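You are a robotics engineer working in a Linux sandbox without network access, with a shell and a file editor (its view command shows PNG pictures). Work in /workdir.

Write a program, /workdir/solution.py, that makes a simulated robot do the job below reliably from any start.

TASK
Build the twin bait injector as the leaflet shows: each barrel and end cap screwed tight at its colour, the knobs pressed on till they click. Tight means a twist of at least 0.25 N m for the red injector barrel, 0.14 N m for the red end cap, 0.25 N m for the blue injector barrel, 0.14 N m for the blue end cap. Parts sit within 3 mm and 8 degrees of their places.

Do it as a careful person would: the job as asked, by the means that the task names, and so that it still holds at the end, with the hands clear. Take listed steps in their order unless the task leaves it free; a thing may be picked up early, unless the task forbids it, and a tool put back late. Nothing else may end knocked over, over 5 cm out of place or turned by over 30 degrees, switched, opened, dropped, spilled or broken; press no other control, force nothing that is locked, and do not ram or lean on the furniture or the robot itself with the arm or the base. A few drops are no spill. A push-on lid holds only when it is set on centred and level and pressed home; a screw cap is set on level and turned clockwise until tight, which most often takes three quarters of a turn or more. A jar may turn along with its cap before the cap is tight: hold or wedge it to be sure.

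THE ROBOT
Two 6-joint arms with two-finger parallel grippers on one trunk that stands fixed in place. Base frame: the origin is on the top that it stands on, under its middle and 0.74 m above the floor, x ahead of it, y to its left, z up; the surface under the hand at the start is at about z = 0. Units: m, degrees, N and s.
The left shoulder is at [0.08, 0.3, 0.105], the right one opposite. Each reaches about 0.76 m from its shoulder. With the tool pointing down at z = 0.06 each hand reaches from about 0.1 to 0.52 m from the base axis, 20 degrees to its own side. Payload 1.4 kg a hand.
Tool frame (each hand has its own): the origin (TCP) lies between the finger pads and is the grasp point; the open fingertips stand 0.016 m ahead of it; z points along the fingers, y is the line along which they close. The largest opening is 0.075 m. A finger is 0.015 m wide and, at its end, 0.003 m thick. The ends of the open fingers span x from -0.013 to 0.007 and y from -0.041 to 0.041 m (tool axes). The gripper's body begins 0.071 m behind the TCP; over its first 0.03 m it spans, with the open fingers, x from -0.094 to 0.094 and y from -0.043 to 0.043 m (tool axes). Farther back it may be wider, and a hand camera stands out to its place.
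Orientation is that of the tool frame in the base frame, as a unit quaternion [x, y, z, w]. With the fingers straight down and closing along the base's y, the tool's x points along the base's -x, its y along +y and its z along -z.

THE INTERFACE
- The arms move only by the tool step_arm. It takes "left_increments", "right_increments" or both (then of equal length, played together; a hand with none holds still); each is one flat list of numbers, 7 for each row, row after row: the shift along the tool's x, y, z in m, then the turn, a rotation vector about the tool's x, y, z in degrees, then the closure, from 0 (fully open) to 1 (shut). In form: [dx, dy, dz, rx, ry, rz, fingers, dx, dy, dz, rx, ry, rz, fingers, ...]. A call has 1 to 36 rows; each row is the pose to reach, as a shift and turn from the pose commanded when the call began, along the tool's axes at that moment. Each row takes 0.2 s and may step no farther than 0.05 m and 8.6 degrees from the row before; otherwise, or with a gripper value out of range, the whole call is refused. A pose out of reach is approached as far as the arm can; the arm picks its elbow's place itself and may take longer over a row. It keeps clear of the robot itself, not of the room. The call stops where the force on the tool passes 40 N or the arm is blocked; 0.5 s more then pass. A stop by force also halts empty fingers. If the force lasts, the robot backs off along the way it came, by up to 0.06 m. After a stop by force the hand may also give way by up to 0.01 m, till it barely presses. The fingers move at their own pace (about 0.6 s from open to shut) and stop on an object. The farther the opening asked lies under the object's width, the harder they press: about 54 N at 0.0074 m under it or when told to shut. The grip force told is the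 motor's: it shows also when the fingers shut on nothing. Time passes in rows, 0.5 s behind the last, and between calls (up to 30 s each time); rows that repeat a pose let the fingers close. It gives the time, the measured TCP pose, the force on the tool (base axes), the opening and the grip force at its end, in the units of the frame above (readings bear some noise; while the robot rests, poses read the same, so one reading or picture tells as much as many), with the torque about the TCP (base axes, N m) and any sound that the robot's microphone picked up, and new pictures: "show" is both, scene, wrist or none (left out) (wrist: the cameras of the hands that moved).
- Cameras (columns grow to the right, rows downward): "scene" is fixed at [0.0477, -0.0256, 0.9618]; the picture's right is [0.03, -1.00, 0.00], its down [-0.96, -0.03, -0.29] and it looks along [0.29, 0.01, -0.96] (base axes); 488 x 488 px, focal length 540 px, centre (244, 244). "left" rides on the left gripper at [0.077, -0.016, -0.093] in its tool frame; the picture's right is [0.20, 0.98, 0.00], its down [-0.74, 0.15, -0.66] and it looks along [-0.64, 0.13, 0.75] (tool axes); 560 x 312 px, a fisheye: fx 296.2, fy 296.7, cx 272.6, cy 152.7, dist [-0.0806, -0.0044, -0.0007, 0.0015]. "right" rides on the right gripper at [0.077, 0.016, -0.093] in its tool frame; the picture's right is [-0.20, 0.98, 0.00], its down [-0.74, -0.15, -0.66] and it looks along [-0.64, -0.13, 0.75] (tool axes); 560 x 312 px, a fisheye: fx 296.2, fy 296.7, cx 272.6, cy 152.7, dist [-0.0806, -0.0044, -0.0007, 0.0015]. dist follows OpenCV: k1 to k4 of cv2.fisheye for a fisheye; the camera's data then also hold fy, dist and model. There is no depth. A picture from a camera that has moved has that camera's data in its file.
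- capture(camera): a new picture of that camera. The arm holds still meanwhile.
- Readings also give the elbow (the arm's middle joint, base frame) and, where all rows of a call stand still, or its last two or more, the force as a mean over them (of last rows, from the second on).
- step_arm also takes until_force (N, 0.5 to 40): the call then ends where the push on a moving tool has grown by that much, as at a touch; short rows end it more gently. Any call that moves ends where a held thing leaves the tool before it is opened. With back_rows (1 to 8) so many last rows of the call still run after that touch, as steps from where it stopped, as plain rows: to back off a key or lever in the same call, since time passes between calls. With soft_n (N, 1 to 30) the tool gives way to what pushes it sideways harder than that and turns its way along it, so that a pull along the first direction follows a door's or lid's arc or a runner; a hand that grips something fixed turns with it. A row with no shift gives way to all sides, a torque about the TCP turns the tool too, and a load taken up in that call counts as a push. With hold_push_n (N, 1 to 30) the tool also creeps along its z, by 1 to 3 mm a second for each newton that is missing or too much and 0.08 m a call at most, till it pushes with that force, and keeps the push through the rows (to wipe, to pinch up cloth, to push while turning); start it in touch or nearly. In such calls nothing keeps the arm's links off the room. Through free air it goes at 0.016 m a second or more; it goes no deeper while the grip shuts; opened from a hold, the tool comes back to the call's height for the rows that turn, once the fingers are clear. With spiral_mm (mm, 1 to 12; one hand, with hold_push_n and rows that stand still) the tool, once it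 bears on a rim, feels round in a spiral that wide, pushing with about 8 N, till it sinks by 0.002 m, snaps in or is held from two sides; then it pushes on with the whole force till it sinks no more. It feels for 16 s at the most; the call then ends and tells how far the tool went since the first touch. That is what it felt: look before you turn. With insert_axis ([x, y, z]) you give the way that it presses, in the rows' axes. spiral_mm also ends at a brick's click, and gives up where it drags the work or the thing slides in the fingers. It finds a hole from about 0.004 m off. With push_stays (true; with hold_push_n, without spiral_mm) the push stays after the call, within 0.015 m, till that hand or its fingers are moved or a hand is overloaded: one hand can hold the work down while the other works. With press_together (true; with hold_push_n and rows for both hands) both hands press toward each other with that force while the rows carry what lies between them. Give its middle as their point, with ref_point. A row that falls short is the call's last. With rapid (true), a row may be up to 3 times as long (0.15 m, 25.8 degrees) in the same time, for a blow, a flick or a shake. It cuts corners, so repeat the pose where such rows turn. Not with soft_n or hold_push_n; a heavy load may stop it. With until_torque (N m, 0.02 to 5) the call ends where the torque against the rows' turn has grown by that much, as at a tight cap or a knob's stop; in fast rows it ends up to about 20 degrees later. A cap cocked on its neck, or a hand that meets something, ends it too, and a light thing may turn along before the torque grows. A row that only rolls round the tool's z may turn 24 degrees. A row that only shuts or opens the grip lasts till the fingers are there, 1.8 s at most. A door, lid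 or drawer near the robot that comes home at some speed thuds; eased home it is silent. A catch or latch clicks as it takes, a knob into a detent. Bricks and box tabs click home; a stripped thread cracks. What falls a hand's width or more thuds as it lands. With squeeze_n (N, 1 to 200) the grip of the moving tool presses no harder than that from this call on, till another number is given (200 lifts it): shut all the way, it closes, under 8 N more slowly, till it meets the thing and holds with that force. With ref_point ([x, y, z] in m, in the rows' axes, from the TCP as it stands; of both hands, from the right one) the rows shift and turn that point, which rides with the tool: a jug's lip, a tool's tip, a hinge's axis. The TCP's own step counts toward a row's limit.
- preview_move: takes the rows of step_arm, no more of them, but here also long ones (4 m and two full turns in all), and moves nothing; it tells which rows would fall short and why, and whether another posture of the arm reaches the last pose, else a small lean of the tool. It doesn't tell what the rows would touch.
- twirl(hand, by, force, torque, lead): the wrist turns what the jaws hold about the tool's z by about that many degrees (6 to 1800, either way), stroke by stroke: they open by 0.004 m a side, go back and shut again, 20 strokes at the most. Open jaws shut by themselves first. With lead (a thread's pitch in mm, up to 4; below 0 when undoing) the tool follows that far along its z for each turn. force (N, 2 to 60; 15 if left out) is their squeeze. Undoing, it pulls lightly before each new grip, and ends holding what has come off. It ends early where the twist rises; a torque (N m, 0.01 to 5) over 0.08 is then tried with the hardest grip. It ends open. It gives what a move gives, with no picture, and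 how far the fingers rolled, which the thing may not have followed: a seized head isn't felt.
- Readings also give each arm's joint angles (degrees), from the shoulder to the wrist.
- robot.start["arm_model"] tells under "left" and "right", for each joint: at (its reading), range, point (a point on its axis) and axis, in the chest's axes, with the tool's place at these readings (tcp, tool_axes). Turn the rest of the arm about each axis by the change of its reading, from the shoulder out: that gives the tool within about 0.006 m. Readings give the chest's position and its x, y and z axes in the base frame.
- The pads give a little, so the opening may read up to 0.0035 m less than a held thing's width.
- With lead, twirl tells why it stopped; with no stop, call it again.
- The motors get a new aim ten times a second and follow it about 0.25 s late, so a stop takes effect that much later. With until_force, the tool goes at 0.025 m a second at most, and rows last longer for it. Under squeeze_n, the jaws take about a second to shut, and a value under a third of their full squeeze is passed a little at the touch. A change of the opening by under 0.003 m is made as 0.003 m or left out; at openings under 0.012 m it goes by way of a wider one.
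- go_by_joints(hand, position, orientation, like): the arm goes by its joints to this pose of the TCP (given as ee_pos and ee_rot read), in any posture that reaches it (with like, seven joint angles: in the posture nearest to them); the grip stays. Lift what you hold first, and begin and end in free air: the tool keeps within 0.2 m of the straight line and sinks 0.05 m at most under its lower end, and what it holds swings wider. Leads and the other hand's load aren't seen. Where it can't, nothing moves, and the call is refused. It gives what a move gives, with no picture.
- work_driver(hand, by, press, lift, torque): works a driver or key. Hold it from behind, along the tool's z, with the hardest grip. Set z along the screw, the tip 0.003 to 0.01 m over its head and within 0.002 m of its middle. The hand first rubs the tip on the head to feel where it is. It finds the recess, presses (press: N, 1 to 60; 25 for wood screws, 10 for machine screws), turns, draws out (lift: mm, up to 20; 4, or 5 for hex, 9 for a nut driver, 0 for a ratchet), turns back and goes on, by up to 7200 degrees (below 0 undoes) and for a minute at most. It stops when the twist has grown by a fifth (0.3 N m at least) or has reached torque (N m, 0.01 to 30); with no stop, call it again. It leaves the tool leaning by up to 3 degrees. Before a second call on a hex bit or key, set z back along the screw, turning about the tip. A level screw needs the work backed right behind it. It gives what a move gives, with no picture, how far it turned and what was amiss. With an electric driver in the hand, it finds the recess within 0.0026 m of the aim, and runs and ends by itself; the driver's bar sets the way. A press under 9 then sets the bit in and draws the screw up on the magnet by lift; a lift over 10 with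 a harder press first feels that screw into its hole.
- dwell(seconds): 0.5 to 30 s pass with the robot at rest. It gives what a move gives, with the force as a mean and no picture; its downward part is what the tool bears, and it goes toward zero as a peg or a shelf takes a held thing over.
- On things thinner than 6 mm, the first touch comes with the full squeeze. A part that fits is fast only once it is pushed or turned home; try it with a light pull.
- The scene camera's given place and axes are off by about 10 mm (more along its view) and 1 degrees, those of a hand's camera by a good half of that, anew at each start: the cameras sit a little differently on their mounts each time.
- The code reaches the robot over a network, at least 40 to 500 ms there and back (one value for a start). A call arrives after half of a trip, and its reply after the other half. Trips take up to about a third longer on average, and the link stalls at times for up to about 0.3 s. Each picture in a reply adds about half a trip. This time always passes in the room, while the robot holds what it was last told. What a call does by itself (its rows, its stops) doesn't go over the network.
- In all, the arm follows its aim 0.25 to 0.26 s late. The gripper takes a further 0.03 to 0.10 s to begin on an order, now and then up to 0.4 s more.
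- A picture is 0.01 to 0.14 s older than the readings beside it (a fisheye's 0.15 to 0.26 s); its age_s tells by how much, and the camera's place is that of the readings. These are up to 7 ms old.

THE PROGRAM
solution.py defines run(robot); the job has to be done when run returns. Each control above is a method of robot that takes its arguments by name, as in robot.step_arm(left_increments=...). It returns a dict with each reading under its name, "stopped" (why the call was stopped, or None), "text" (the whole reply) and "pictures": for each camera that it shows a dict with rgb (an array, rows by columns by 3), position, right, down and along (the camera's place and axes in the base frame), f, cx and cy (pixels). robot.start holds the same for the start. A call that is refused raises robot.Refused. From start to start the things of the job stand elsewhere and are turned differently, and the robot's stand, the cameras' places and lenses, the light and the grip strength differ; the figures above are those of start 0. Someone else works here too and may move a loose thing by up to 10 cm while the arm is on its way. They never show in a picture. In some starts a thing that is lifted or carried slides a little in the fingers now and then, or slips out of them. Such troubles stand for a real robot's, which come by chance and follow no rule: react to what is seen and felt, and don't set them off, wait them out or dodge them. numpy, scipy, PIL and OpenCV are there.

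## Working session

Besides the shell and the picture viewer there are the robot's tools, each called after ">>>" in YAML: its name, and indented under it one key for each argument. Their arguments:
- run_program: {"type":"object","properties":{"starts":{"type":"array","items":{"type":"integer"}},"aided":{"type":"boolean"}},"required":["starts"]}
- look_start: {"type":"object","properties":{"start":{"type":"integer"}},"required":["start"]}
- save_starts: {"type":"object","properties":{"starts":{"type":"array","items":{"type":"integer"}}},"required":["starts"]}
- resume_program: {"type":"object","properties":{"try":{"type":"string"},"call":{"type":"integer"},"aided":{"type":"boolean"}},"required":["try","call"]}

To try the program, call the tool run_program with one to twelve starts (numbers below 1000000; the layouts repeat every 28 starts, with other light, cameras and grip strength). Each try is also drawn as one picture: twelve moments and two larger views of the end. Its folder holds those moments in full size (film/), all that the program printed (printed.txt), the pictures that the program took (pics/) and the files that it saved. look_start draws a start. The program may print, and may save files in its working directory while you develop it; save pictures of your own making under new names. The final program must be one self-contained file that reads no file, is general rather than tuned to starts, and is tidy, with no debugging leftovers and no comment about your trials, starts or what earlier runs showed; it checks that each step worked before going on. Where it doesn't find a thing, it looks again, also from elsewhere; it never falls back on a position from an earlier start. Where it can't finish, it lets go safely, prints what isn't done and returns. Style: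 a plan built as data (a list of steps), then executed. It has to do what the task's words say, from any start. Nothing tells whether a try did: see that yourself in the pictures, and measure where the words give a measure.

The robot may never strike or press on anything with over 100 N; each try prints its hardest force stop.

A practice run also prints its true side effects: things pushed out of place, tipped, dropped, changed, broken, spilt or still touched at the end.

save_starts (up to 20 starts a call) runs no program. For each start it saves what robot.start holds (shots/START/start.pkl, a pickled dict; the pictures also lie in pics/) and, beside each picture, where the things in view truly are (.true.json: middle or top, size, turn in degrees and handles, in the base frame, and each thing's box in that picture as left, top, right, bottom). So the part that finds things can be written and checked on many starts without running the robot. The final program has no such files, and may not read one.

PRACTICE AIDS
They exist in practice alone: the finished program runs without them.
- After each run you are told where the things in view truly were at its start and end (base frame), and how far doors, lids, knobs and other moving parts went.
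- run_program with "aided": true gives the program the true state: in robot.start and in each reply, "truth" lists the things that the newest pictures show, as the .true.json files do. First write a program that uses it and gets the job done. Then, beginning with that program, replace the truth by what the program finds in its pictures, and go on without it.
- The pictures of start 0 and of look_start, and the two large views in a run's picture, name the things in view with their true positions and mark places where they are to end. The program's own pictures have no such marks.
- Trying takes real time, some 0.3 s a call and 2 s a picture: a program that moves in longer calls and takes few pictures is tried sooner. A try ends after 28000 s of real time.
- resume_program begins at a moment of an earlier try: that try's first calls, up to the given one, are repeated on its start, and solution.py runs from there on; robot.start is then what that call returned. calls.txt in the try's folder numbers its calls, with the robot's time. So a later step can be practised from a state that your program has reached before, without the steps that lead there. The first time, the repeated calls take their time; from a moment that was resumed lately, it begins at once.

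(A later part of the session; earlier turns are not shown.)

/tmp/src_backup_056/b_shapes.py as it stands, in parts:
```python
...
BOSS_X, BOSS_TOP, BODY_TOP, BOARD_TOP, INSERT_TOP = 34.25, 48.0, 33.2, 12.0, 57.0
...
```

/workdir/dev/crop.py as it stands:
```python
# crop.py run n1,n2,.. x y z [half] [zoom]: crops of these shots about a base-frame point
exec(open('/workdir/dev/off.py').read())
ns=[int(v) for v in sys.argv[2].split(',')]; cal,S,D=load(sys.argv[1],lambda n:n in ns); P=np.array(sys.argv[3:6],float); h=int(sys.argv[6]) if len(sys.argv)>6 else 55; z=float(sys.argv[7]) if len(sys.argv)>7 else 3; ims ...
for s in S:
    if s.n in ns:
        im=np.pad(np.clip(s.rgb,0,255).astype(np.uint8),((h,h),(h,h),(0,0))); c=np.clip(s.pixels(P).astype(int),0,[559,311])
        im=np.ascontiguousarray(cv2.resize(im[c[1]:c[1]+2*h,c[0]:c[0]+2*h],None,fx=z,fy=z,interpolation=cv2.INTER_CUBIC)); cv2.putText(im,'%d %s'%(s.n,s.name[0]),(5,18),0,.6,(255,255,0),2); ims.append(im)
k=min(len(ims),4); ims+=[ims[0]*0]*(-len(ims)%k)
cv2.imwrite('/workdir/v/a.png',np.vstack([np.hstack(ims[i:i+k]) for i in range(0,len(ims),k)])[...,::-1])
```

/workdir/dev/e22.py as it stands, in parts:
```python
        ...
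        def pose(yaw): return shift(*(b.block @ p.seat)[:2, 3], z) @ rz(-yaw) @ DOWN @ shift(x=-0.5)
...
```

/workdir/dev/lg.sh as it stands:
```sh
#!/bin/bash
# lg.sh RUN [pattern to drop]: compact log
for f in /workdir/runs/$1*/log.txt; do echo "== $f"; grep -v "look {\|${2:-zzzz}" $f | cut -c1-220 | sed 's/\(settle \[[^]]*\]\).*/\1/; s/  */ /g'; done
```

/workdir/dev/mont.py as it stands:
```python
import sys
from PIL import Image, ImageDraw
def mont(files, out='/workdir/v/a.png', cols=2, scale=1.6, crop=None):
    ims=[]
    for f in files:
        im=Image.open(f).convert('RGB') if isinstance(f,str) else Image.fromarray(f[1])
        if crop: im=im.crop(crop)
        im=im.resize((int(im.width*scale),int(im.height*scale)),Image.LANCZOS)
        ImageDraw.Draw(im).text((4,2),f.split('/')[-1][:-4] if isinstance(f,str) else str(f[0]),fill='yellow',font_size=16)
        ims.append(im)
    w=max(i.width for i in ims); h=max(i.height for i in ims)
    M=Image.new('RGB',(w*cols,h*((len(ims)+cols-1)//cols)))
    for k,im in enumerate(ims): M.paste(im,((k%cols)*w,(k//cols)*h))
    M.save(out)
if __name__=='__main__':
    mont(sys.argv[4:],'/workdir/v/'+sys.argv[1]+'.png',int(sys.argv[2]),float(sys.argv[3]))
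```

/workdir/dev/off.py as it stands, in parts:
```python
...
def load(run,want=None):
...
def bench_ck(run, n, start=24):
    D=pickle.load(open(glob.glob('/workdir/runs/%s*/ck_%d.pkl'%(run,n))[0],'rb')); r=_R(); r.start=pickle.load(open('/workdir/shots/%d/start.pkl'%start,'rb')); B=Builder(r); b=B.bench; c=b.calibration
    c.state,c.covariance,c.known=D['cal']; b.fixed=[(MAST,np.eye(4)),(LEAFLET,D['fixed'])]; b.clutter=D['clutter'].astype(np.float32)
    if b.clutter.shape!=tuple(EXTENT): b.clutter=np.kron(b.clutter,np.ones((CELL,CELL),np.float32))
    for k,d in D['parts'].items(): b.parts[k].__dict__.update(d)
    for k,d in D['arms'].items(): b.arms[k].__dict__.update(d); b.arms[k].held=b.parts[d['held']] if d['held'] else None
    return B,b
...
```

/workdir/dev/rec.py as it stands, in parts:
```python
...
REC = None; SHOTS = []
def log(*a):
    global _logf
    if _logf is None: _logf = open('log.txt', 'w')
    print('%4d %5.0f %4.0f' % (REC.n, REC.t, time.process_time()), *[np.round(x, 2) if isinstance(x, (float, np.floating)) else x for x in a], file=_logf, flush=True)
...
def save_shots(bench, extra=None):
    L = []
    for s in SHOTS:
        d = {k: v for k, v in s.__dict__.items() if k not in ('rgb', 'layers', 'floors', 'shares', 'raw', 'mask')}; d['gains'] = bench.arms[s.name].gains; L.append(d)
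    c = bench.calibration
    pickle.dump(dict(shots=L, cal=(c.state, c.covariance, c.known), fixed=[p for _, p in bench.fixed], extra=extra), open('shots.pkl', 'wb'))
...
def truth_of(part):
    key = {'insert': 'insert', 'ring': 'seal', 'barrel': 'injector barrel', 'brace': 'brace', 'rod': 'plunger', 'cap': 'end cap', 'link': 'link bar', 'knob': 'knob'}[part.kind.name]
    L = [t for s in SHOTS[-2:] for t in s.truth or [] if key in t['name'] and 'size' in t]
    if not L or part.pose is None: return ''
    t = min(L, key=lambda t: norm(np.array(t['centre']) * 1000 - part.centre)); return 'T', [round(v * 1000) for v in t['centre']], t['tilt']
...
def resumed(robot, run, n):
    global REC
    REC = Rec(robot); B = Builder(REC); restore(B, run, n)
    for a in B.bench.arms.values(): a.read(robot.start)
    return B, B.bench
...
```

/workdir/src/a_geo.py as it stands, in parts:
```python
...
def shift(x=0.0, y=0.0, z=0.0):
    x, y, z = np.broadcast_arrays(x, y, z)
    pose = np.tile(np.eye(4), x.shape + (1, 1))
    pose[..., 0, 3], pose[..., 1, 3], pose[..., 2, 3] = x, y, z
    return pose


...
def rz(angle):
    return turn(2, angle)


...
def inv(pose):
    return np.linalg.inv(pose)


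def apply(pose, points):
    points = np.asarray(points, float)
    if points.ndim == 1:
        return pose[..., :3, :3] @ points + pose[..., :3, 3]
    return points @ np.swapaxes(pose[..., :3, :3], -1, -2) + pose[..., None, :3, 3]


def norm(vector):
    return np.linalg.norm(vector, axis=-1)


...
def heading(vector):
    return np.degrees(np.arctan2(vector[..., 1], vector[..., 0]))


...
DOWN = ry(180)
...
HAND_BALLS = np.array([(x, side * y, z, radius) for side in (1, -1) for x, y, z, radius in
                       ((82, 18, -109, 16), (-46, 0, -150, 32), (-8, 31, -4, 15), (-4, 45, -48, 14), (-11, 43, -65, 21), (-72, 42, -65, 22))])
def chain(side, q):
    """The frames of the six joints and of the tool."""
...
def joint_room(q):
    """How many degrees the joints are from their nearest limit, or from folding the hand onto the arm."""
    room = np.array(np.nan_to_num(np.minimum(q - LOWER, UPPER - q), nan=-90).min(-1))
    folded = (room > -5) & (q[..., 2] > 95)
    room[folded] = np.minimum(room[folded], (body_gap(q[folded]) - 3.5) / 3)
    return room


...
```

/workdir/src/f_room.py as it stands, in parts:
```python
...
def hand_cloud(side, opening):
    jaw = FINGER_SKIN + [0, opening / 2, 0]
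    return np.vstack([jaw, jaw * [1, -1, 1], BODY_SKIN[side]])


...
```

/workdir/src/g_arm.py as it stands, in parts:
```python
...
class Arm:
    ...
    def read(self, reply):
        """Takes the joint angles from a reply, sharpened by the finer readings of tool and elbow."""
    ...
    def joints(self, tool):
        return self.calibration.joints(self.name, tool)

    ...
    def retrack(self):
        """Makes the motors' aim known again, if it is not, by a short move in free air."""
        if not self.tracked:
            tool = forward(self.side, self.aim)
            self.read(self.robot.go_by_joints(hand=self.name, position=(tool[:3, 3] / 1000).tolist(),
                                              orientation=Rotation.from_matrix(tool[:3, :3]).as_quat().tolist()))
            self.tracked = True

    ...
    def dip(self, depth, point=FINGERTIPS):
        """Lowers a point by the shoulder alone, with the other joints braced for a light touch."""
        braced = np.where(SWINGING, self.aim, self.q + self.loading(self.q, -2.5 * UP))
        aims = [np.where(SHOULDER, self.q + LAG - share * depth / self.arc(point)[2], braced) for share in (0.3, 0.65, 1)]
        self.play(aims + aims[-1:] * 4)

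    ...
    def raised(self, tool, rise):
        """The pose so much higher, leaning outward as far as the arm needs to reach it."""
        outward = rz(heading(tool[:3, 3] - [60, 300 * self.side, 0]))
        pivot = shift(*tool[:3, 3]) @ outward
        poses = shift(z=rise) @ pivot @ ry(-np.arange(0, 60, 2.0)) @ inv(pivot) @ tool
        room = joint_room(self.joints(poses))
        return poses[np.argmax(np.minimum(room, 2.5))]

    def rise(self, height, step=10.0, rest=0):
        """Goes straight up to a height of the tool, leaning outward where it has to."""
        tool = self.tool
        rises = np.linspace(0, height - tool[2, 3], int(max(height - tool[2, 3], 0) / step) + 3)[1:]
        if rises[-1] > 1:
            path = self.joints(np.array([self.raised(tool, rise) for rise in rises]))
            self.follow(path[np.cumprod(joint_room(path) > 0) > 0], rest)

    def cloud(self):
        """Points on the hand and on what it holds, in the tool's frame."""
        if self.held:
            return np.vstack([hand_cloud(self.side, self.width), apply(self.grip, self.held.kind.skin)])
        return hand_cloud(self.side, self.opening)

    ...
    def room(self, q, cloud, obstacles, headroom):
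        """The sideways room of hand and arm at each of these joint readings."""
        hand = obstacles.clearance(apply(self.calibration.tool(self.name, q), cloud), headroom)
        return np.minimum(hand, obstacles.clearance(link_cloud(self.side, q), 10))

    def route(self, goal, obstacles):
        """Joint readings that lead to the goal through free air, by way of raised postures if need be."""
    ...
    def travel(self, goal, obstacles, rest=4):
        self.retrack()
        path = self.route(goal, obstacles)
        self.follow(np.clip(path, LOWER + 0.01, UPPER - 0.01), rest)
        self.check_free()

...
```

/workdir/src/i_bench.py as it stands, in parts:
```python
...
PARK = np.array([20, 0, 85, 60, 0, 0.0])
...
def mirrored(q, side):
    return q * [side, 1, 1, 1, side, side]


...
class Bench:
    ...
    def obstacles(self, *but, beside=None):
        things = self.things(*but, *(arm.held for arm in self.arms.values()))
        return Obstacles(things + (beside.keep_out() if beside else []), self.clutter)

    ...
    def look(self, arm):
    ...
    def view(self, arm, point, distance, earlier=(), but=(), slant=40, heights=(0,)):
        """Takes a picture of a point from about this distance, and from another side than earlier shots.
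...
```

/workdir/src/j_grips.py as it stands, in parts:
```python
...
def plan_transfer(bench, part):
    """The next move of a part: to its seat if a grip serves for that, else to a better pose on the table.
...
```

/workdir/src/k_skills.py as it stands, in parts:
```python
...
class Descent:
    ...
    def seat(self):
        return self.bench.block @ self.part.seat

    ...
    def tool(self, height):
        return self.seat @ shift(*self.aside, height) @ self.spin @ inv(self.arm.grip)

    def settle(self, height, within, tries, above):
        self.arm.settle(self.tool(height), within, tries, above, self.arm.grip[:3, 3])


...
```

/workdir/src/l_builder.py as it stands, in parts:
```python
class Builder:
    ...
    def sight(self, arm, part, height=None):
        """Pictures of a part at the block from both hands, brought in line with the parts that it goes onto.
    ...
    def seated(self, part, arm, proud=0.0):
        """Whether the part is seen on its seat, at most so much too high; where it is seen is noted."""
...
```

View /workdir/v/a.png

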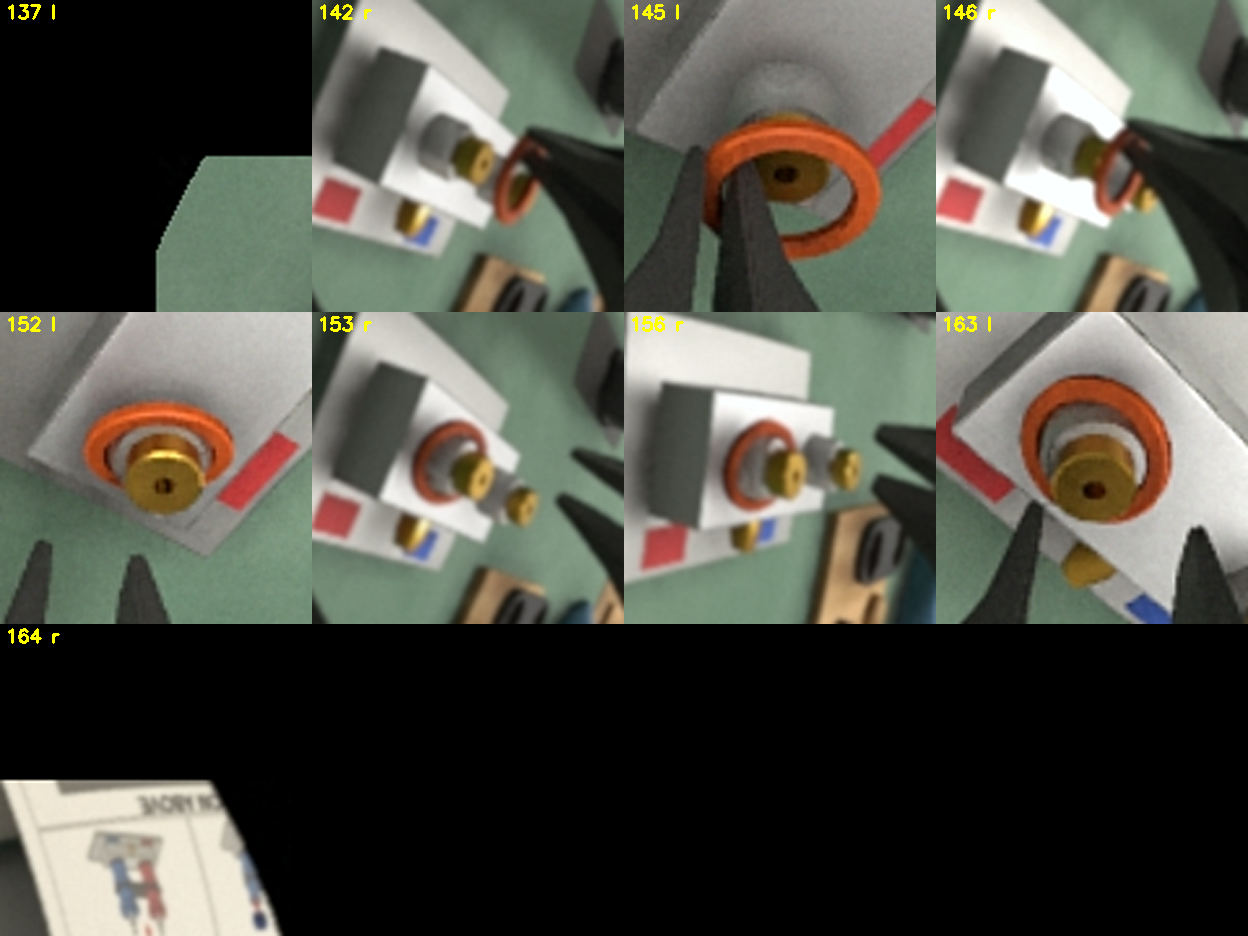

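```bash
cd /workdir; grep -n -A6 "^RING\|^INSERT" src/b_shapes.py | cut -c1-170 | head -24; grep -n -A4 "^FINGER_TIP" src/b_shapes.py | cut -c1-200; cat > dev/x1.py <<'E'
def at(robot, run, ck, n):
    B, b = resumed(robot, run, ck); REC.n = n
    for a in b.arms.values(): a.aim, a.tracked, a.opening = a.q.copy(), False, a.width
    return B, b
def run(robot):
    B, b = at(robot, '058_start37', 122, 168); arm = b.arms['left']; part = b.parts['ring at red']
    try:
        arm.retrack(); seat = b.block @ part.seat
        b.view(arm, seat[:3, 3], 170, but=[part], heights=(0, -40)); B.seated(part, arm)
        for opening in (28, 31):
            tools = shift(*seat[:2, 3], BOSS_TOP + 17) @ rz(heading(part.pose[:3, 2]) + np.array([90, -90, 60, -60, 120, -120])) @ DOWN
            k = np.argmax(joint_room(arm.joints(tools)) > 4); tool = tools[k]; arm.opening = opening
            arm.travel(arm.joints(shift(z=20) @ tool), b.obstacles(part))
            B.sight(arm, part, 15); tool[:2, 3] = (b.block @ part.seat)[:2, 3]
            arm.settle(tool, 0.5, 6, 5); log('width', arm.width, k)
            for d in (5, 5, 5, 6):
                arm.dip(d); log('dip', (arm.tool - tool)[:3, 3], arm.reply['left_force']); b.look(arm); b.look(arm.mate); log(truth_of(part))
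            arm.rise(INSERT_TOP + 35, step=6, rest=4)
            if B.seated(part, arm): break
    finally: save_shots(b)
E
cat dev/build.sh; dev/build.sh dev/rec.py dev/x1.py
```

```text
132:INSERT = Shape([cylinder(8.9, 11, 18.9), lathe((3.9, 0), (4.9, 1.1), (4.9, 12))], "brass",
133-               [(circle(2.25, 19), 1, "")], spacing=2.0)
134:RING = Shape([cylinder(18, 0.4, 4)], "orange", [(circle(12.9, 4), 1, ""), (circle(12.9, 0.4), -1, "")])
135-ROD = Shape([cylinder(12.5, 0, 12), cylinder(5.9, 11, 91.8), cylinder(2.95, 91, 109.5)], "pale")
136-KNOB = Shape([lathe((7, 0), (12, 5), (12, 17), (8, 21))], "black", [(circle(4, 0), -1, "")], spacing=2.0)
137-BRACE = Shape([np.vstack([cylinder(22, 0, 8, x=x) for x in (-34, 34)])], "dark",
138-              [(circle(17.15, z, x=x), facing, "") for x in (-34, 34) for z, facing in ((8, 1), (0, -1))])
139-LINK = Shape([box(-46, 46, -9.9, 9.9, 0, 8)], "pale",
140-             [(circle(3.8, z, x=x), facing, "") for x in (-34, 34) for z, facing in ((8, 1), (0, -1))])
145:FINGER_TIP = np.array([(-5.2, 0, 15.5), (6.4, 0, 15.9), (-5.2, 2.9, 15.5), (6.5, 2.9, 15.9),
146-                       (-29.5, 0.7, -12), (6.7, 0.3, -12), (-29.5, 7.6, -12), (6.7, 7.6, -12)])
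147-FINGER_ROOT = np.vstack([FINGER_TIP[4:], [(-60, 3.3, -45.7), (-60, 22, -45.7), (6.8, 23.4, -50),
148-                                          (-93, 4, -62), (-93, 27, -62), (-93, 4, -72), (-93, 27, -72),
149-                                          (6.8, 3, -72), (6.8, 27, -72)]])
#!/bin/bash
# build.sh [dev files...]: src modules + the given dev files -> solution.py
cd /workdir; cat src/[a-y]_*.py "$@" > solution.py; python3 -c "import ast;ast.parse(open('solution.py').read())" && wc -l solution.py
2598 solution.py
```

>>> resume_program:
  try: "058_start37"
  call: 168
  aided: true

```text
start 37: the program ran to its end; ended at 472 s after 31 calls; force stops 0; side effects: none; picture: runs/059_start37/film.png
truly, at the start (base frame, m): blending block middle [0.416, -0.012, 0.024], turned 91.0 degrees; nozzle insert middle [0.372, 0.325, 0.01], turned -131.0 degrees; seal ring middle [0.321, 0.268, 0.023], turned -90.0 degrees; plunger rod middle [0.444, 0.192, 0.067], turned -90.0 degrees; barrel brace middle [0.264, 0.23, 0.024], turned -90.0 degrees; nozzle insert middle [0.384, -0.264, 0.022], turned 57.0 degrees; seal ring middle [0.344, -0.313, 0.023], turned -92.0 degrees; plunger rod middle [0.47, -0.242, 0.067], turned -92.0 degrees; link bar middle [0.289, -0.272, 0.024], turned -92.0 degrees; red injector barrel middle [0.597, 0.292, 0.019], turned 174.0 degrees; red end cap middle [0.413, 0.25, 0.02], turned -43.0 degrees; push knob middle [0.343, 0.135, 0.011], turned -104.0 degrees; blue injector barrel middle [0.606, -0.424, 0.019], turned -17.0 degrees; blue end cap middle [0.337, -0.374, 0.008], turned -110.0 degrees; push knob middle [0.361, -0.185, 0.011], turned -102.0 degrees; injector parts board middle [0.381,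 -0.276, 0.012], turned -92.0 degrees
truly, at the end (base frame, m): blending block middle [0.2, 0.002, 0.024], turned 90.0 degrees; nozzle insert middle [0.2, -0.032, 0.048], turned 174.0 degrees; seal ring middle [0.199, -0.032, 0.036], turned -178.0 degrees; plunger rod middle [0.444, 0.192, 0.067], turned -90.0 degrees; barrel brace middle [0.264, 0.23, 0.024], turned -90.0 degrees; nozzle insert middle [0.199, 0.036, 0.048], turned -134.0 degrees; seal ring middle [0.344, -0.313, 0.023], turned -92.0 degrees; plunger rod middle [0.47, -0.242, 0.067], turned -92.0 degrees; link bar middle [0.289, -0.272, 0.024], turned -92.0 degrees; red injector barrel middle [0.597, 0.292, 0.019], turned 174.0 degrees; red end cap middle [0.413, 0.25, 0.02], turned -43.0 degrees; push knob middle [0.343, 0.135, 0.011], turned -104.0 degrees; blue injector barrel middle [0.606, -0.424, 0.019], turned -17.0 degrees; blue end cap middle [0.337, -0.374, 0.008], turned -110.0 degrees; push knob middle [0.361, -0.185, 0.011], turned -102.0 degrees; injector parts board middle [0.381, -0.276, 0.012], turned -92.0 degrees
```

```bash
cd /workdir; dev/lg.sh 059 'guides' | cut -c1-150; python3 dev/crop.py 059_start37 $(seq -s, 180 196) 207 -33 45 45 3.3
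```

```text
== /workdir/runs/059_start37/log.txt
 173 429 3 check ring at red 0.8 [ -1.05 0.28 6.14 13.01 -19.42 -0.03] ('T', [200, -33, 42], 22)
 177 436 4 check ring at red 0.71 [ -0.51 0.42 7.67 12.34 -16.52 -0.04] ('T', [200, -33, 42], 22)
 183 453 5 settle [0.47 0.31 0.2 ]
 183 453 5 width 27.9 0
 184 455 5 dip [0.83 0.27 0.41] [-0.8, 0.9, 1.3]
 186 455 5 ('T', [200, -32, 41], 17)
 187 458 5 dip [ 0.32 0.98 -4.76] [0.1, -0.4, 1.3]
 189 458 5 ('T', [199, -31, 36], 0)
 190 461 5 dip [ 0.25 1.14 -9.23] [0.3, -0.2, 1.1]
 192 461 5 ('T', [199, -31, 36], 0)
 193 463 5 dip [ 0.15 1.1 -9.82] [-1.7, 2.8, 2.7]
 195 463 5 ('T', [199, -32, 36], 0)
 198 467 6 check ring at red 0.65 [ 0.45 0.6 0.83 -0.37 1.57 -0.03] ('T', [199, -32, 36], 0)
```

View /workdir/v/a.png

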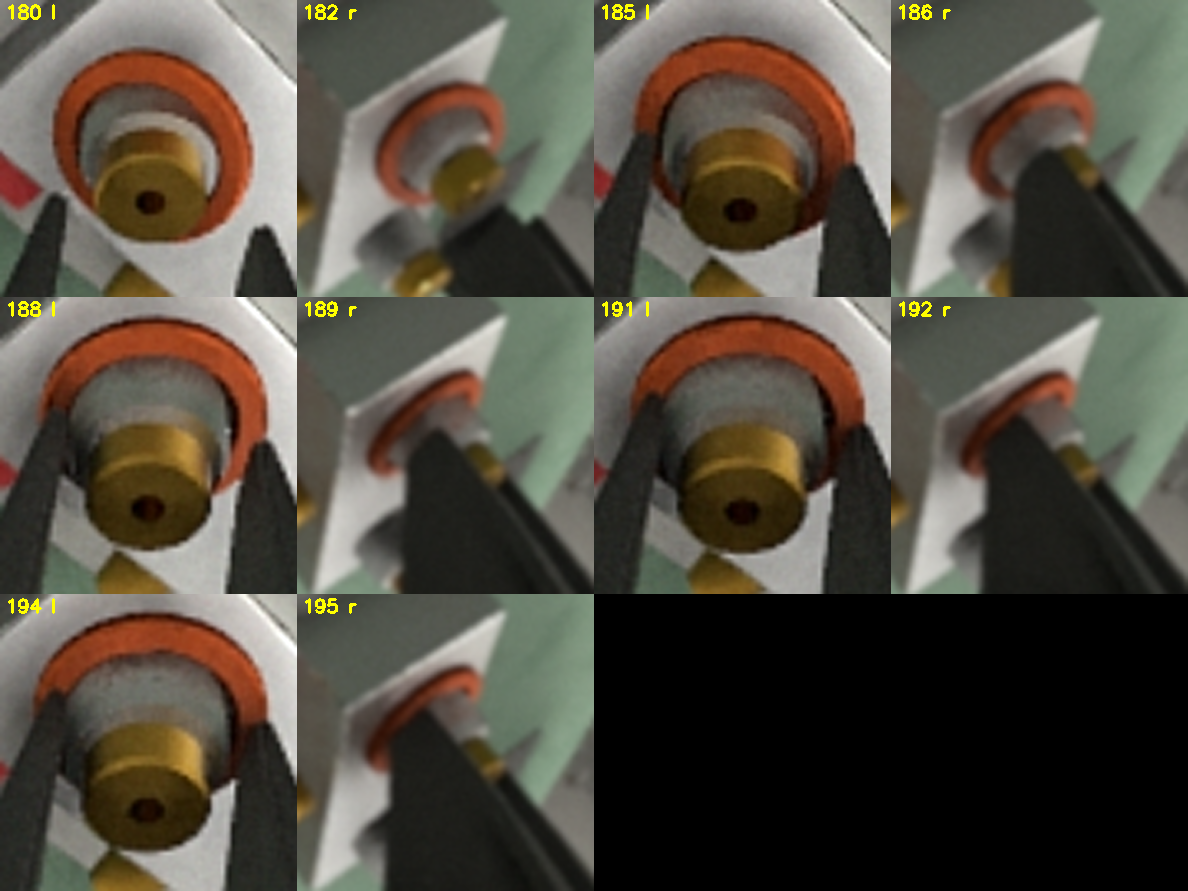

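```bash
cd /workdir; dev/lg.sh 058_start33 'settle' | awk '$1>=55 && $1<=222' | cut -c1-150; dev/lg.sh 058_start34 'settle' | awk '$1>=60 && $1<=82 || $1>=165 && $1<=246' | cut -c1-150; sed -n 125,131p runs/058_start33/calls.txt | cut -c1-300
```

```text
 58 120 73 set down [207.87 38.16 -90.35]
 63 128 74 CHECKPOINT 63 bring block 455
 63 128 74 STEP fit insert at red
 67 140 76 inspect insert at red 2 0.68 0.56 [409.11 361.56 21. ] 88.7 -146.91
 69 146 77 inspect insert at red 3 0.66 0.37 [409. 361.67 20.88] 88.41 -146.96
 69 146 103 plan insert at red left -11.69 False [340.68 79.32 9.42] [ -0.48 0. 11.17 0. 100. 0. ]
 71 178 103 take insert at red 0.82 [-0.24 0.35 -0.38] [ 0.31 0.02 -0.23]
 74 187 103 gripped 8.9 14.8 9.8 [ 0.83 0. -0.09 0. -0.27 0. ]
 76 190 103 held 0.73 [ 0.49 -0.3 -0.2 0.16 -0.14 0.01]
 79 197 104 held 0.76 [-0.38 -0.06 0.02 0.1 0.22 0.01]
 87 216 106 inspect insert at red 2 0.71 0.41 [338.26 83.26 9.19] 87.9 135.91
 87 216 106 plan insert at red left -5.38 False [238. 474. 0.5] [-11.52 0. 23.02 0. 135. 0. ]
 89 223 107 take insert at red 0.83 [-0.22 -0.28 0.96] [-1.03 0.14 0.05]
 93 236 107 gripped 16.9 13.4 17.8 [ 0.61 0. 0.09 0. -0.45 0. ]
 95 239 107 held 0.95 [ 0.17 -0.77 0.34 0.14 1.31 -0. ]
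 98 249 107 held 0.94 [-3.42 2.28 -8.28 0.53 4.89 0. ]
 106 270 109 inspect insert at red 2 0.77 0.18 [235.77 475.54 0.25] 2.18 -170.79
 106 270 109 plan insert at red left 1.85 True [207.6 73.23 40.8 ] [ 0.5 0. 25. 0. 180. 0. ]
 108 275 110 take insert at red 0.89 [-0. 0. 0.] [0.17 0.04 0.02]
 111 284 110 gripped 16.9 14.6 17.8 [ 0.72 0. 0.55 0. -0.01 0. ]
 113 287 110 held 0.77 [ 1.6 0.08 0.78 0.01 -1.52 0. ]
 118 300 111 held 0.74 [-0.74 -0.34 -1.62 0.25 0. -0. ]
 122 306 111 held 0.64 [ 4.09 0.12 -1.43 -0.74 -10.55 -0.03]
 127 322 112 TROUBLE fit insert at red Failure('the left arm fell short') 
 131 330 112 TROUBLE fit insert at red Failure('the right arm fell short') 
 141 352 113 held 0.81 [-1.9 0.24 0.68 0.02 7.94 0.06]
 184 452 120 STEP fit insert at red
 188 467 121 inspect insert at red 2 0.75 0.44 [329.52 179.22 0.23] 1.68 166.84
 188 467 122 plan insert at red left 1.97 True [207.54 73.4 40.8 ] [ 0.5 0. 25. 0. 180. 0. ]
 190 473 123 take insert at red 0.93 [-0. 0. 0.] [-0.07 0.52 -0.03]
 195 488 123 gripped 16.9 13.2 17.8 [0.18 0. 0.14 0. 0.09 0. ]
 197 492 123 held 0.88 [ 1.26 -0.36 -0.53 0.19 -1.95 0. ]
 202 504 124 held 0.87 [-0.82 -0.43 0.58 0.17 0.08 -0. ]
 206 509 124 held 0.76 [ 0.43 0.62 -0.21 0.08 0.08 -0. ]
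 208 516 124 dipped 11 -6.0 [-0.46 -0.04 -0.01 0.11 0.65 -0.39]
 209 518 124 lowered -0.53 [-0.34 -0.34 -0.01 -0.26 -0.49 -0.13]
 213 523 125 check insert at red 0.82 [-0.2 0.04 0.21 0.18 1.79 -0.01] ('T', [204, 70, 48], 0)
 214 530 125 CHECKPOINT 214 fit insert at red 776
 214 530 125 STEP fit insert at blue
 219 544 127 inspect insert at blue 2 0.76 0.44 [ 356.51 -177.79 12.5 ] 2.48 60.1
 219 544 128 plan insert at blue right 1.65 True [207.57 5.25 40.8 ] [ 0.5 0. 25. 0. 180. 0. ]
 219 544 130 TROUBLE fit insert at blue NoWay('no free way for the right arm') 
 63 156 59 CHECKPOINT 63 bring block 457
 63 156 59 STEP fit insert at red
 67 170 61 inspect insert at red 2 0.79 0.47 [343.69 314.49 12.12] 2.3 156.23
 67 170 62 plan insert at red left 1.72 True [209.38 10.66 40.8 ] [ 0.5 0. 25. 0. 180. 0. ]
 69 182 62 take insert at red 0.71 [-0. 0. 0.] [-0.31 -0.01 0.12]
 73 194 62 gripped 17.0 13.0 17.8 [-1.3 0. 0.18 0. -0.01 0. ]
 75 197 62 held 0.75 [ 1.22 0.11 -0.06 -0.13 -2.38 -0. ]
 79 213 66 TROUBLE fit insert at red Failure('the right arm fell short') 
 166 426 89 inspect insert at blue 2 0.73 0.39 [229.3 -92.77 -0.32] 1.67 -77.57
 166 426 90 plan insert at blue right 1.57 True [209.76 79.46 40.8 ] [ 0.5 0. 25. 0. 180. 0. ]
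 168 432 90 take insert at blue 0.87 [ 0. 0. -0.] [-0.3 -0.45 0.2 ]
 173 446 90 gripped 16.6 14.6 17.8 [-0.12 0. -0.29 0. 0.19 0. ]
 175 449 90 held 0.76 [ 0.98 -0.51 -0.13 0.07 -1.82 0. ]
 180 462 91 held 0.69 [-0.24 0.85 1.27 -0.24 1.03 -0.01]
 184 467 92 held 0.59 [-0.86 -0.22 0.28 -0. 1.7 -0. ]
 189 483 92 dipped 11 -3.19 [ 0.49 -0.45 -0.01 0.64 -0.12 -0.21]
 190 486 92 lowered 0.3 [ 0.27 -0.59 -0.01 0.05 0.31 -0. ]
 194 490 92 check insert at blue 0.68 [ 0.19 1.34 -0.72 5.35 -3.13 -0.24] ('T', [205, 77, 48], 0)
 197 494 93 check insert at blue 0.59 [ 1.06 0.92 -1.38 4.19 -6.89 -0.33] ('T', [205, 77, 48], 0)
 198 499 93 TROUBLE fit insert at blue Failure('the insert at blue does not sit in its place') 
 240 590 97 STEP fit insert at blue
 244 598 98 check insert at blue 0.9 [-0.15 0.35 0.98 -0.7 0.11 -0.01] ('T', [205, 77, 48], 0)
 244 598 98 CHECKPOINT 244 fit insert at blue 718
 244 598 98 STEP fit ring at red
125 317.4 s step_arm
126 320.9 s step_arm
127 322.1 s step_arm
128 323.4 s step_arm
129 326.6 s step_arm
130 327.9 s step_arm
131 330.5 s step_arm
```

```bash
cd /workdir; cat > dev/x2.py <<'E'
def run(robot):
    print(robot.start['text'][:700])
    for n in ('left','right'): print(n, robot.start[n+'_joint angles'], robot.start[n+'_ee_pos'])
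E
dev/build.sh dev/rec.py dev/x2.py; cat > dev/t1.py <<'E'
exec(open('/workdir/dev/off.py').read())
B,b=bench_ck('058_start33',214,5); p=b.parts['insert at blue']; p.pose=shift(356.51,-177.79,12.5)
cal,S,D=load('058_start33',lambda n:n==219); a=b.arms['right']; a.q=S[0].q; print(a.q); b.arms['left'].q=mirrored(PARK,1)
tr=plan_transfer(b,p); tool=tr.start@inv(tr.grip); a.opening=tr.opening; top=apply(p.pose,p.kind.rim)[:,2].max(); ob=b.obstacles()
for r in (0,10,20,30,45,60,80,100,120):
    q=a.joints(a.raised(tool,r)); 
    try: n=len(a.route(q,ob))
    except NoWay: n=0
    print(r,q,[a.room(q[None],a.cloud(),ob,h)[0] for h in (0,3,6,12)],n)
print([a.room(a.q[None],a.cloud(),ob,h)[0] for h in (0,3,6,12)])
E
python3 dev/t1.py
```

```text
2581 solution.py
[  16.84   22.76   92.41   74.02  -18.78 -112.77]
0 [ 28.57  15.96 107.04  59.64   0.17  66.89] [np.float64(7.0), np.float64(7.0), np.float64(-1.0), np.float64(-1.0)] 0
10 [ 28.56  15.32 105.5   61.82   0.17  66.9 ] [np.float64(11.0), np.float64(7.0), np.float64(7.0), np.float64(7.0)] 0
20 [ 28.56  14.75 103.87  64.     0.17  66.91] [np.float64(16.0), np.float64(16.0), np.float64(16.0), np.float64(7.0)] 0
30 [ 28.55  14.27 102.16  66.2    0.17  66.91] [np.float64(16.0), np.float64(16.0), np.float64(16.0), np.float64(16.0)] 0
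45 [28.54 13.7  99.42 69.5   0.17 66.92] [np.float64(16.0), np.float64(16.0), np.float64(16.0), np.float64(16.0)] 0
60 [28.53 13.31 96.48 72.83  0.17 66.94] [np.float64(16.0), np.float64(16.0), np.float64(16.0), np.float64(16.0)] 0
80 [28.51 13.09 92.2  77.33  0.17 66.95] [np.float64(16.0), np.float64(16.0), np.float64(16.0), np.float64(16.0)] 0
100 [28.49 13.22 87.49 81.91  0.17 66.97] [np.float64(16.0), np.float64(16.0), np.float64(16.0), np.float64(16.0)] 0
120 [28.6  11.82 84.63 84.17 -0.07 66.86] [np.float64(16.0), np.float64(16.0), np.float64(16.0), np.float64(16.0)] 0
[np.float64(-1.0), np.float64(-1.0), np.float64(-1.0), np.float64(-1.0)]
```

>>> resume_program:
  try: "058_start34"
  call: 79

```text
start 34: the program ran to its end; ended at 213 s after 0 calls; force stops 0; side effects: twin nozzle red is still touched; picture: runs/060_start34/film.png
truly, at the start (base frame, m): blending block middle [0.405, 0.052, 0.024], turned 142.0 degrees; nozzle insert middle [0.334, 0.314, 0.022], turned 174.0 degrees; seal ring middle [0.321, 0.366, 0.023], turned -85.0 degrees; plunger rod middle [0.45, 0.3, 0.067], turned -85.0 degrees; barrel brace middle [0.267, 0.323, 0.024], turned -85.0 degrees; nozzle insert middle [0.227, -0.094, 0.01], turned 87.0 degrees; seal ring middle [0.28, -0.267, 0.023], turned -86.0 degrees; plunger rod middle [0.397, -0.183, 0.067], turned -86.0 degrees; link bar middle [0.22, -0.233, 0.024], turned -86.0 degrees; red injector barrel middle [0.501, 0.499, 0.019], turned -101.0 degrees; red end cap middle [0.382, 0.37, 0.02], turned -85.0 degrees; push knob middle [0.385, 0.211, 0.011], turned -96.0 degrees; blue injector barrel middle [0.412, -0.293, 0.031], turned 165.0 degrees; blue end cap middle [0.341, -0.263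, 0.02], turned -86.0 degrees; push knob middle [0.423, -0.086, 0.011], turned 34.0 degrees; injector parts board middle [0.359, 0.331, 0.012], turned -85.0 degrees
truly, at the end (base frame, m): blending block middle [0.205, 0.043, 0.024], turned 91.0 degrees; nozzle insert middle [0.206, 0.009, 0.068], turned 57.0 degrees; seal ring middle [0.321, 0.366, 0.023], turned -85.0 degrees; plunger rod middle [0.45, 0.3, 0.067], turned -85.0 degrees; barrel brace middle [0.267, 0.323, 0.024], turned -85.0 degrees; nozzle insert middle [0.227, -0.094, 0.01], turned 87.0 degrees; seal ring middle [0.28, -0.267, 0.023], turned -86.0 degrees; plunger rod middle [0.397, -0.183, 0.067], turned -86.0 degrees; link bar middle [0.22, -0.233, 0.024], turned -86.0 degrees; red injector barrel middle [0.501, 0.499, 0.019], turned -101.0 degrees; red end cap middle [0.382, 0.37, 0.02], turned -85.0 degrees; push knob middle [0.417, 0.145, 0.011], turned -96.0 degrees; blue end cap middle [0.341, -0.263, 0.02], turned -86.0 degrees; push knob middle [0.423, -0.086, 0.011], turned 34.0 degrees; injector parts board middle [0.312, -0.227, 0.012], turned -86.0 degrees; injector parts board middle [0.359, 0.331, 0.012], turned -85.0 degrees
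time: 213.1
left_ee_pos: [0.2102, 0.0186, 0.0833]
left_ee_rot: [0.472, 0.88, 0.008, -0.047]
left_force: [-0.4, -0.6, 1.0]
left_ft_torque: [-0.01, 0.04, 0.03]
left_gripper_width: 0.017
left_grasp_force: 12.9
left_joint angles: [60.3, 25.3, 0.0, 84.2, 75.6, 87.8, 3.8]
left_elbow: [0.126, 0.1851, 0.3442]
right_ee_pos: [0.3701, -0.1474, 0.181]
right_ee_rot: [0.78, -0.538, -0.181, -0.265]
right_force: [0.0, -0.4, 2.1]
right_ft_torque: [-0.04, -0.04, -0.05]
right_gripper_width: 0.0749
right_grasp_force: 0.1
right_joint angles: [16.0, 4.6, 0.0, 89.5, 73.7, 54.4, -90.8]
right_elbow: [0.1, -0.2888, 0.368]
right hand out of reach, approached as far as the arm can: row 20 (row 20: the arm would meet th
left [60.3, 25.3, 0.0, 84.2, 75.6, 87.8, 3.8] [0.2102, 0.0186, 0.0833]
right [16.0, 4.6, 0.0, 89.5, 73.7, 54.4, -90.8] [0.3701, -0.1474, 0.181]
```

>>> resume_program:
  try: "058_start33"
  call: 127

```text
start 33: the program ran to its end; ended at 322 s after 0 calls; force stops 0; side effects: twin nozzle red is still touched; picture: runs/061_start33/film.png
truly, at the start (base frame, m): blending block middle [0.39, 0.124, 0.024], turned -84.0 degrees; nozzle insert middle [0.401, 0.348, 0.021], turned 122.0 degrees; seal ring middle [0.303, 0.361, 0.023], turned -87.0 degrees; plunger rod middle [0.429, 0.291, 0.067], turned -87.0 degrees; barrel brace middle [0.248, 0.321, 0.024], turned -87.0 degrees; nozzle insert middle [0.348, -0.183, 0.022], turned 177.0 degrees; seal ring middle [0.281, -0.194, 0.023], turned -97.0 degrees; plunger rod middle [0.412, -0.133, 0.067], turned -97.0 degrees; link bar middle [0.229, -0.149, 0.024], turned -97.0 degrees; red injector barrel middle [0.411, 0.43, 0.023], turned 42.0 degrees; red end cap middle [0.364, 0.364, 0.02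], turned -87.0 degrees; push knob middle [0.293, 0.19, 0.012], turned 122.0 degrees; blue injector barrel middle [0.403, -0.208, 0.055], turned -97.0 degrees; blue end cap middle [0.347, -0.264, 0.008], turned -11.0 degrees; push knob middle [0.347, -0.044, 0.011], turned -76.0 degrees; injector parts board middle [0.34, 0.325, 0.012], turned -87.0 degrees
truly, at the end (base frame, m): blending block middle [0.203, 0.036, 0.024], turned -91.0 degrees; nozzle insert middle [0.203, 0.07, 0.063], turned 151.0 degrees; seal ring middle [0.303, 0.361, 0.023], turned -87.0 degrees; plunger rod middle [0.429, 0.291, 0.067], turned -87.0 degrees; barrel brace middle [0.248, 0.321, 0.024], turned -87.0 degrees; nozzle insert middle [0.348, -0.183, 0.022], turned 177.0 degrees; seal ring middle [0.281, -0.194, 0.023], turned -97.0 degrees; plunger rod middle [0.412, -0.133, 0.067], turned -97.0 degrees; link bar middle [0.229, -0.149, 0.024], turned -97.0 degrees; red injector barrel middle [0.411, 0.43, 0.023], turned 42.0 degrees; red end cap middle [0.364, 0.364, 0.02], turned -87.0 degrees; push knob middle [0.293, 0.19, 0.012], turned 121.0 degrees; blue injector barrel middle [0.403, -0.208, 0.055], turned -97.0 degrees; push knob middle [0.347, -0.044, 0.011], turned -76.0 degrees; injector parts board middle [0.32, -0.16, 0.012], turned -97.0 degrees; injector parts board middle [0.34, 0.325, 0.012], turned -87.0 degrees
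time: 322.1
left_ee_pos: [0.1974, 0.0717, 0.0805]
left_ee_rot: [0.467, 0.878, 0.024, -0.103]
left_force: [-1.9, 2.4, -2.2]
left_ft_torque: [-0.02, -0.03, -0.04]
left_gripper_width: 0.0169
left_grasp_force: 13.5
left_joint angles: [56.8, 19.9, 0.0, 94.4, 77.3, 86.7, 0.4]
left_elbow: [0.1202, 0.2082, 0.3531]
left hand out of reach, approached as far as the arm can: row 1 (row 1: the arm would meet the other arm; short by 0.011 m and 0.0 degrees)
right_ee_pos: [0.293, -0.1009, 0.0901]
right_ee_rot: [-0.433, 0.833, 0.342, -0.032]
right_force: [-3.1, 0.1, -1.2]
right_ft_torque: [-0.03, -0.01, 0.0]
right_gripper_width: 0.075
right_grasp_force: 0.0
right_joint angles: [23.9, 20.2, 0.0, 95.4, 71.8, 
left [56.8, 19.9, 0.0, 94.4, 77.3, 86.7, 0.4] [0.1974, 0.0717, 0.0805]
right [23.9, 20.2, 0.0, 95.4, 71.8, 50.3, -33.7] [0.293, -0.1009, 0.0901]
```

```bash
cd /workdir; cat runs/060_start34/printed.txt | grep reach | cut -c1-200; cat > dev/t1.py <<'E'
exec(open('/workdir/dev/off.py').read())
def Q(j,side): return (np.array(j)[[0,1,3,4,5,6]]-[0,0,0,0,90,0])*[-side,1,1,1,side,side]
for l,r in (([60.3,25.3,0,84.2,75.6,87.8,3.8],[16,4.6,0,89.5,73.7,54.4,-90.8]),([56.8,19.9,0,94.4,77.3,86.7,.4],[23.9,20.2,0,95.4,71.8,50.3,-33.7])):
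    L,R=chain(1,Q(l,1)),chain(-1,Q(r,-1)); 
    a,b=apply(L[-1],HAND_BALLS[:,:3]),apply(R[-1],HAND_BALLS[:,:3]); g=norm(a[:,None]-b)-HAND_BALLS[:,3,None]-HAND_BALLS[:,3]; k=np.unravel_index(g.argmin(),g.shape); print(g.min(),HAND_BALLS[k[0]],HAND_BALLS[k[1]])
    print('wrists',L[3][:3,3],R[3][:3,3],norm(L[3][:3,3]-R[3][:3,3]),'flanges',L[5][:3,3],R[5][:3,3],norm(L[5][:3,3]-R[5][:3,3]))
    a,b=apply(L[-1],hand_cloud(1,17)),apply(R[-1],hand_cloud(-1,75)); g=norm(a[:,None]-b); k=np.unravel_index(g.argmin(),g.shape); print(g.min(),hand_cloud(1,17)[k[0]],hand_cloud(-1,75)[k[1]])
E
python3 dev/t1.py; cat dev/selfc.py | head -40
```

```text
right hand out of reach, approached as far as the arm can: row 20 (row 20: the arm would meet th
81.39986030193319 [ -46    0 -150   32] [-72  42 -65  22]
wrists [250.16 -33.38 318.45] [ 338.61 -220.11  410.48] 226.18803548125646 flanges [246.9  -27.67 244.75] [ 353.64 -215.8   338.15] 235.6122847589513
74.38374133722826 [ -76.88   -8.81 -200.  ] [-93.   64.5 -62. ]
57.549857078684866 [-72 -42 -65  22] [-8 31 -4 15]
wrists [255.94   0.57 307.1 ] [ 387.33 -154.95  301.01] 203.67898298359466 flanges [247.8   13.02 234.61] [ 378.62 -158.81  227.63] 216.07419270781568
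50.727319987753155 [ -96.      4.27 -103.  ] [-50.89  52.97 -31.39]
exec(open('/workdir/dev/off.py').read())
import re
D=pickle.load(open(glob.glob('/workdir/runs/055*/prev.pkl')[0],'rb'))
Bd=[];Fr=[]
for k,(side,qs,op,t) in enumerate(D):
    qs=mirrored(qs,side)
    m=re.search(r'\(row (\d+): ([^;]*); short by ([\d.]+) m and ([\d.]+)',t)
    if not m: Fr+=[(q,op,k%5==0) for q in qs[::-1][:6]]; continue
    r=int(m.group(1))-5
    if r<1 or 'body' not in m.group(2): continue
    s=min(float(m.group(3))*1000,8)/8
    Bd.append((qs[r]+(qs[r-1]-qs[r])*s,op,k%5==0,side,float(m.group(3))*1000)); Fr+=[(q,op,k%5==0) for q in qs[:r][::-1][:4]]
QB=np.array([b[0] for b in Bd]); QF=np.array([f[0] for f in Fr]); mast=np.array([b[2] for b in Bd]); mastF=np.array([f[2] for f in Fr])
if __name__=='__main__':
  print(len(Bd),len(Fr),mast.sum(),np.percentile([b[4] for b in Bd],[0,10,50,90,100]))
  ims=[]
  for link,sel in ((0,~mastF),(1,~mastF),(-1,mastF)):
    fr=chain(1,QF[sel]); T=(inv(fr[link])@fr[-1]) if link>=0 else fr[-1]
    c=apply(T,hand_cloud(1,10)[::2]).reshape(-1,3)
    if link>=0: c=c[np.abs(c[:,1])<25]; xy=c[:,[0,2]]
    else: xy=np.c_[np.hypot(c[:,0],c[:,1]),c[:,2]-105]
    H=np.histogram2d(xy[:,1],xy[:,0],[np.arange(-120,300,2),np.arange(-40,200,2)])[0][::-1]
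    im=cv2.resize(np.uint8(255-np.clip(H*40,0,200)),None,fx=2,fy=2,interpolation=0); im=cv2.cvtColor(im,8)
    im[::20]=im[::20]*.8; im[:,::20]=im[:,::20]*.8; im[300]=im[:,40]=(0,0,255); ims.append(im)
  cv2.imwrite('v/a.png',np.hstack(ims))
```

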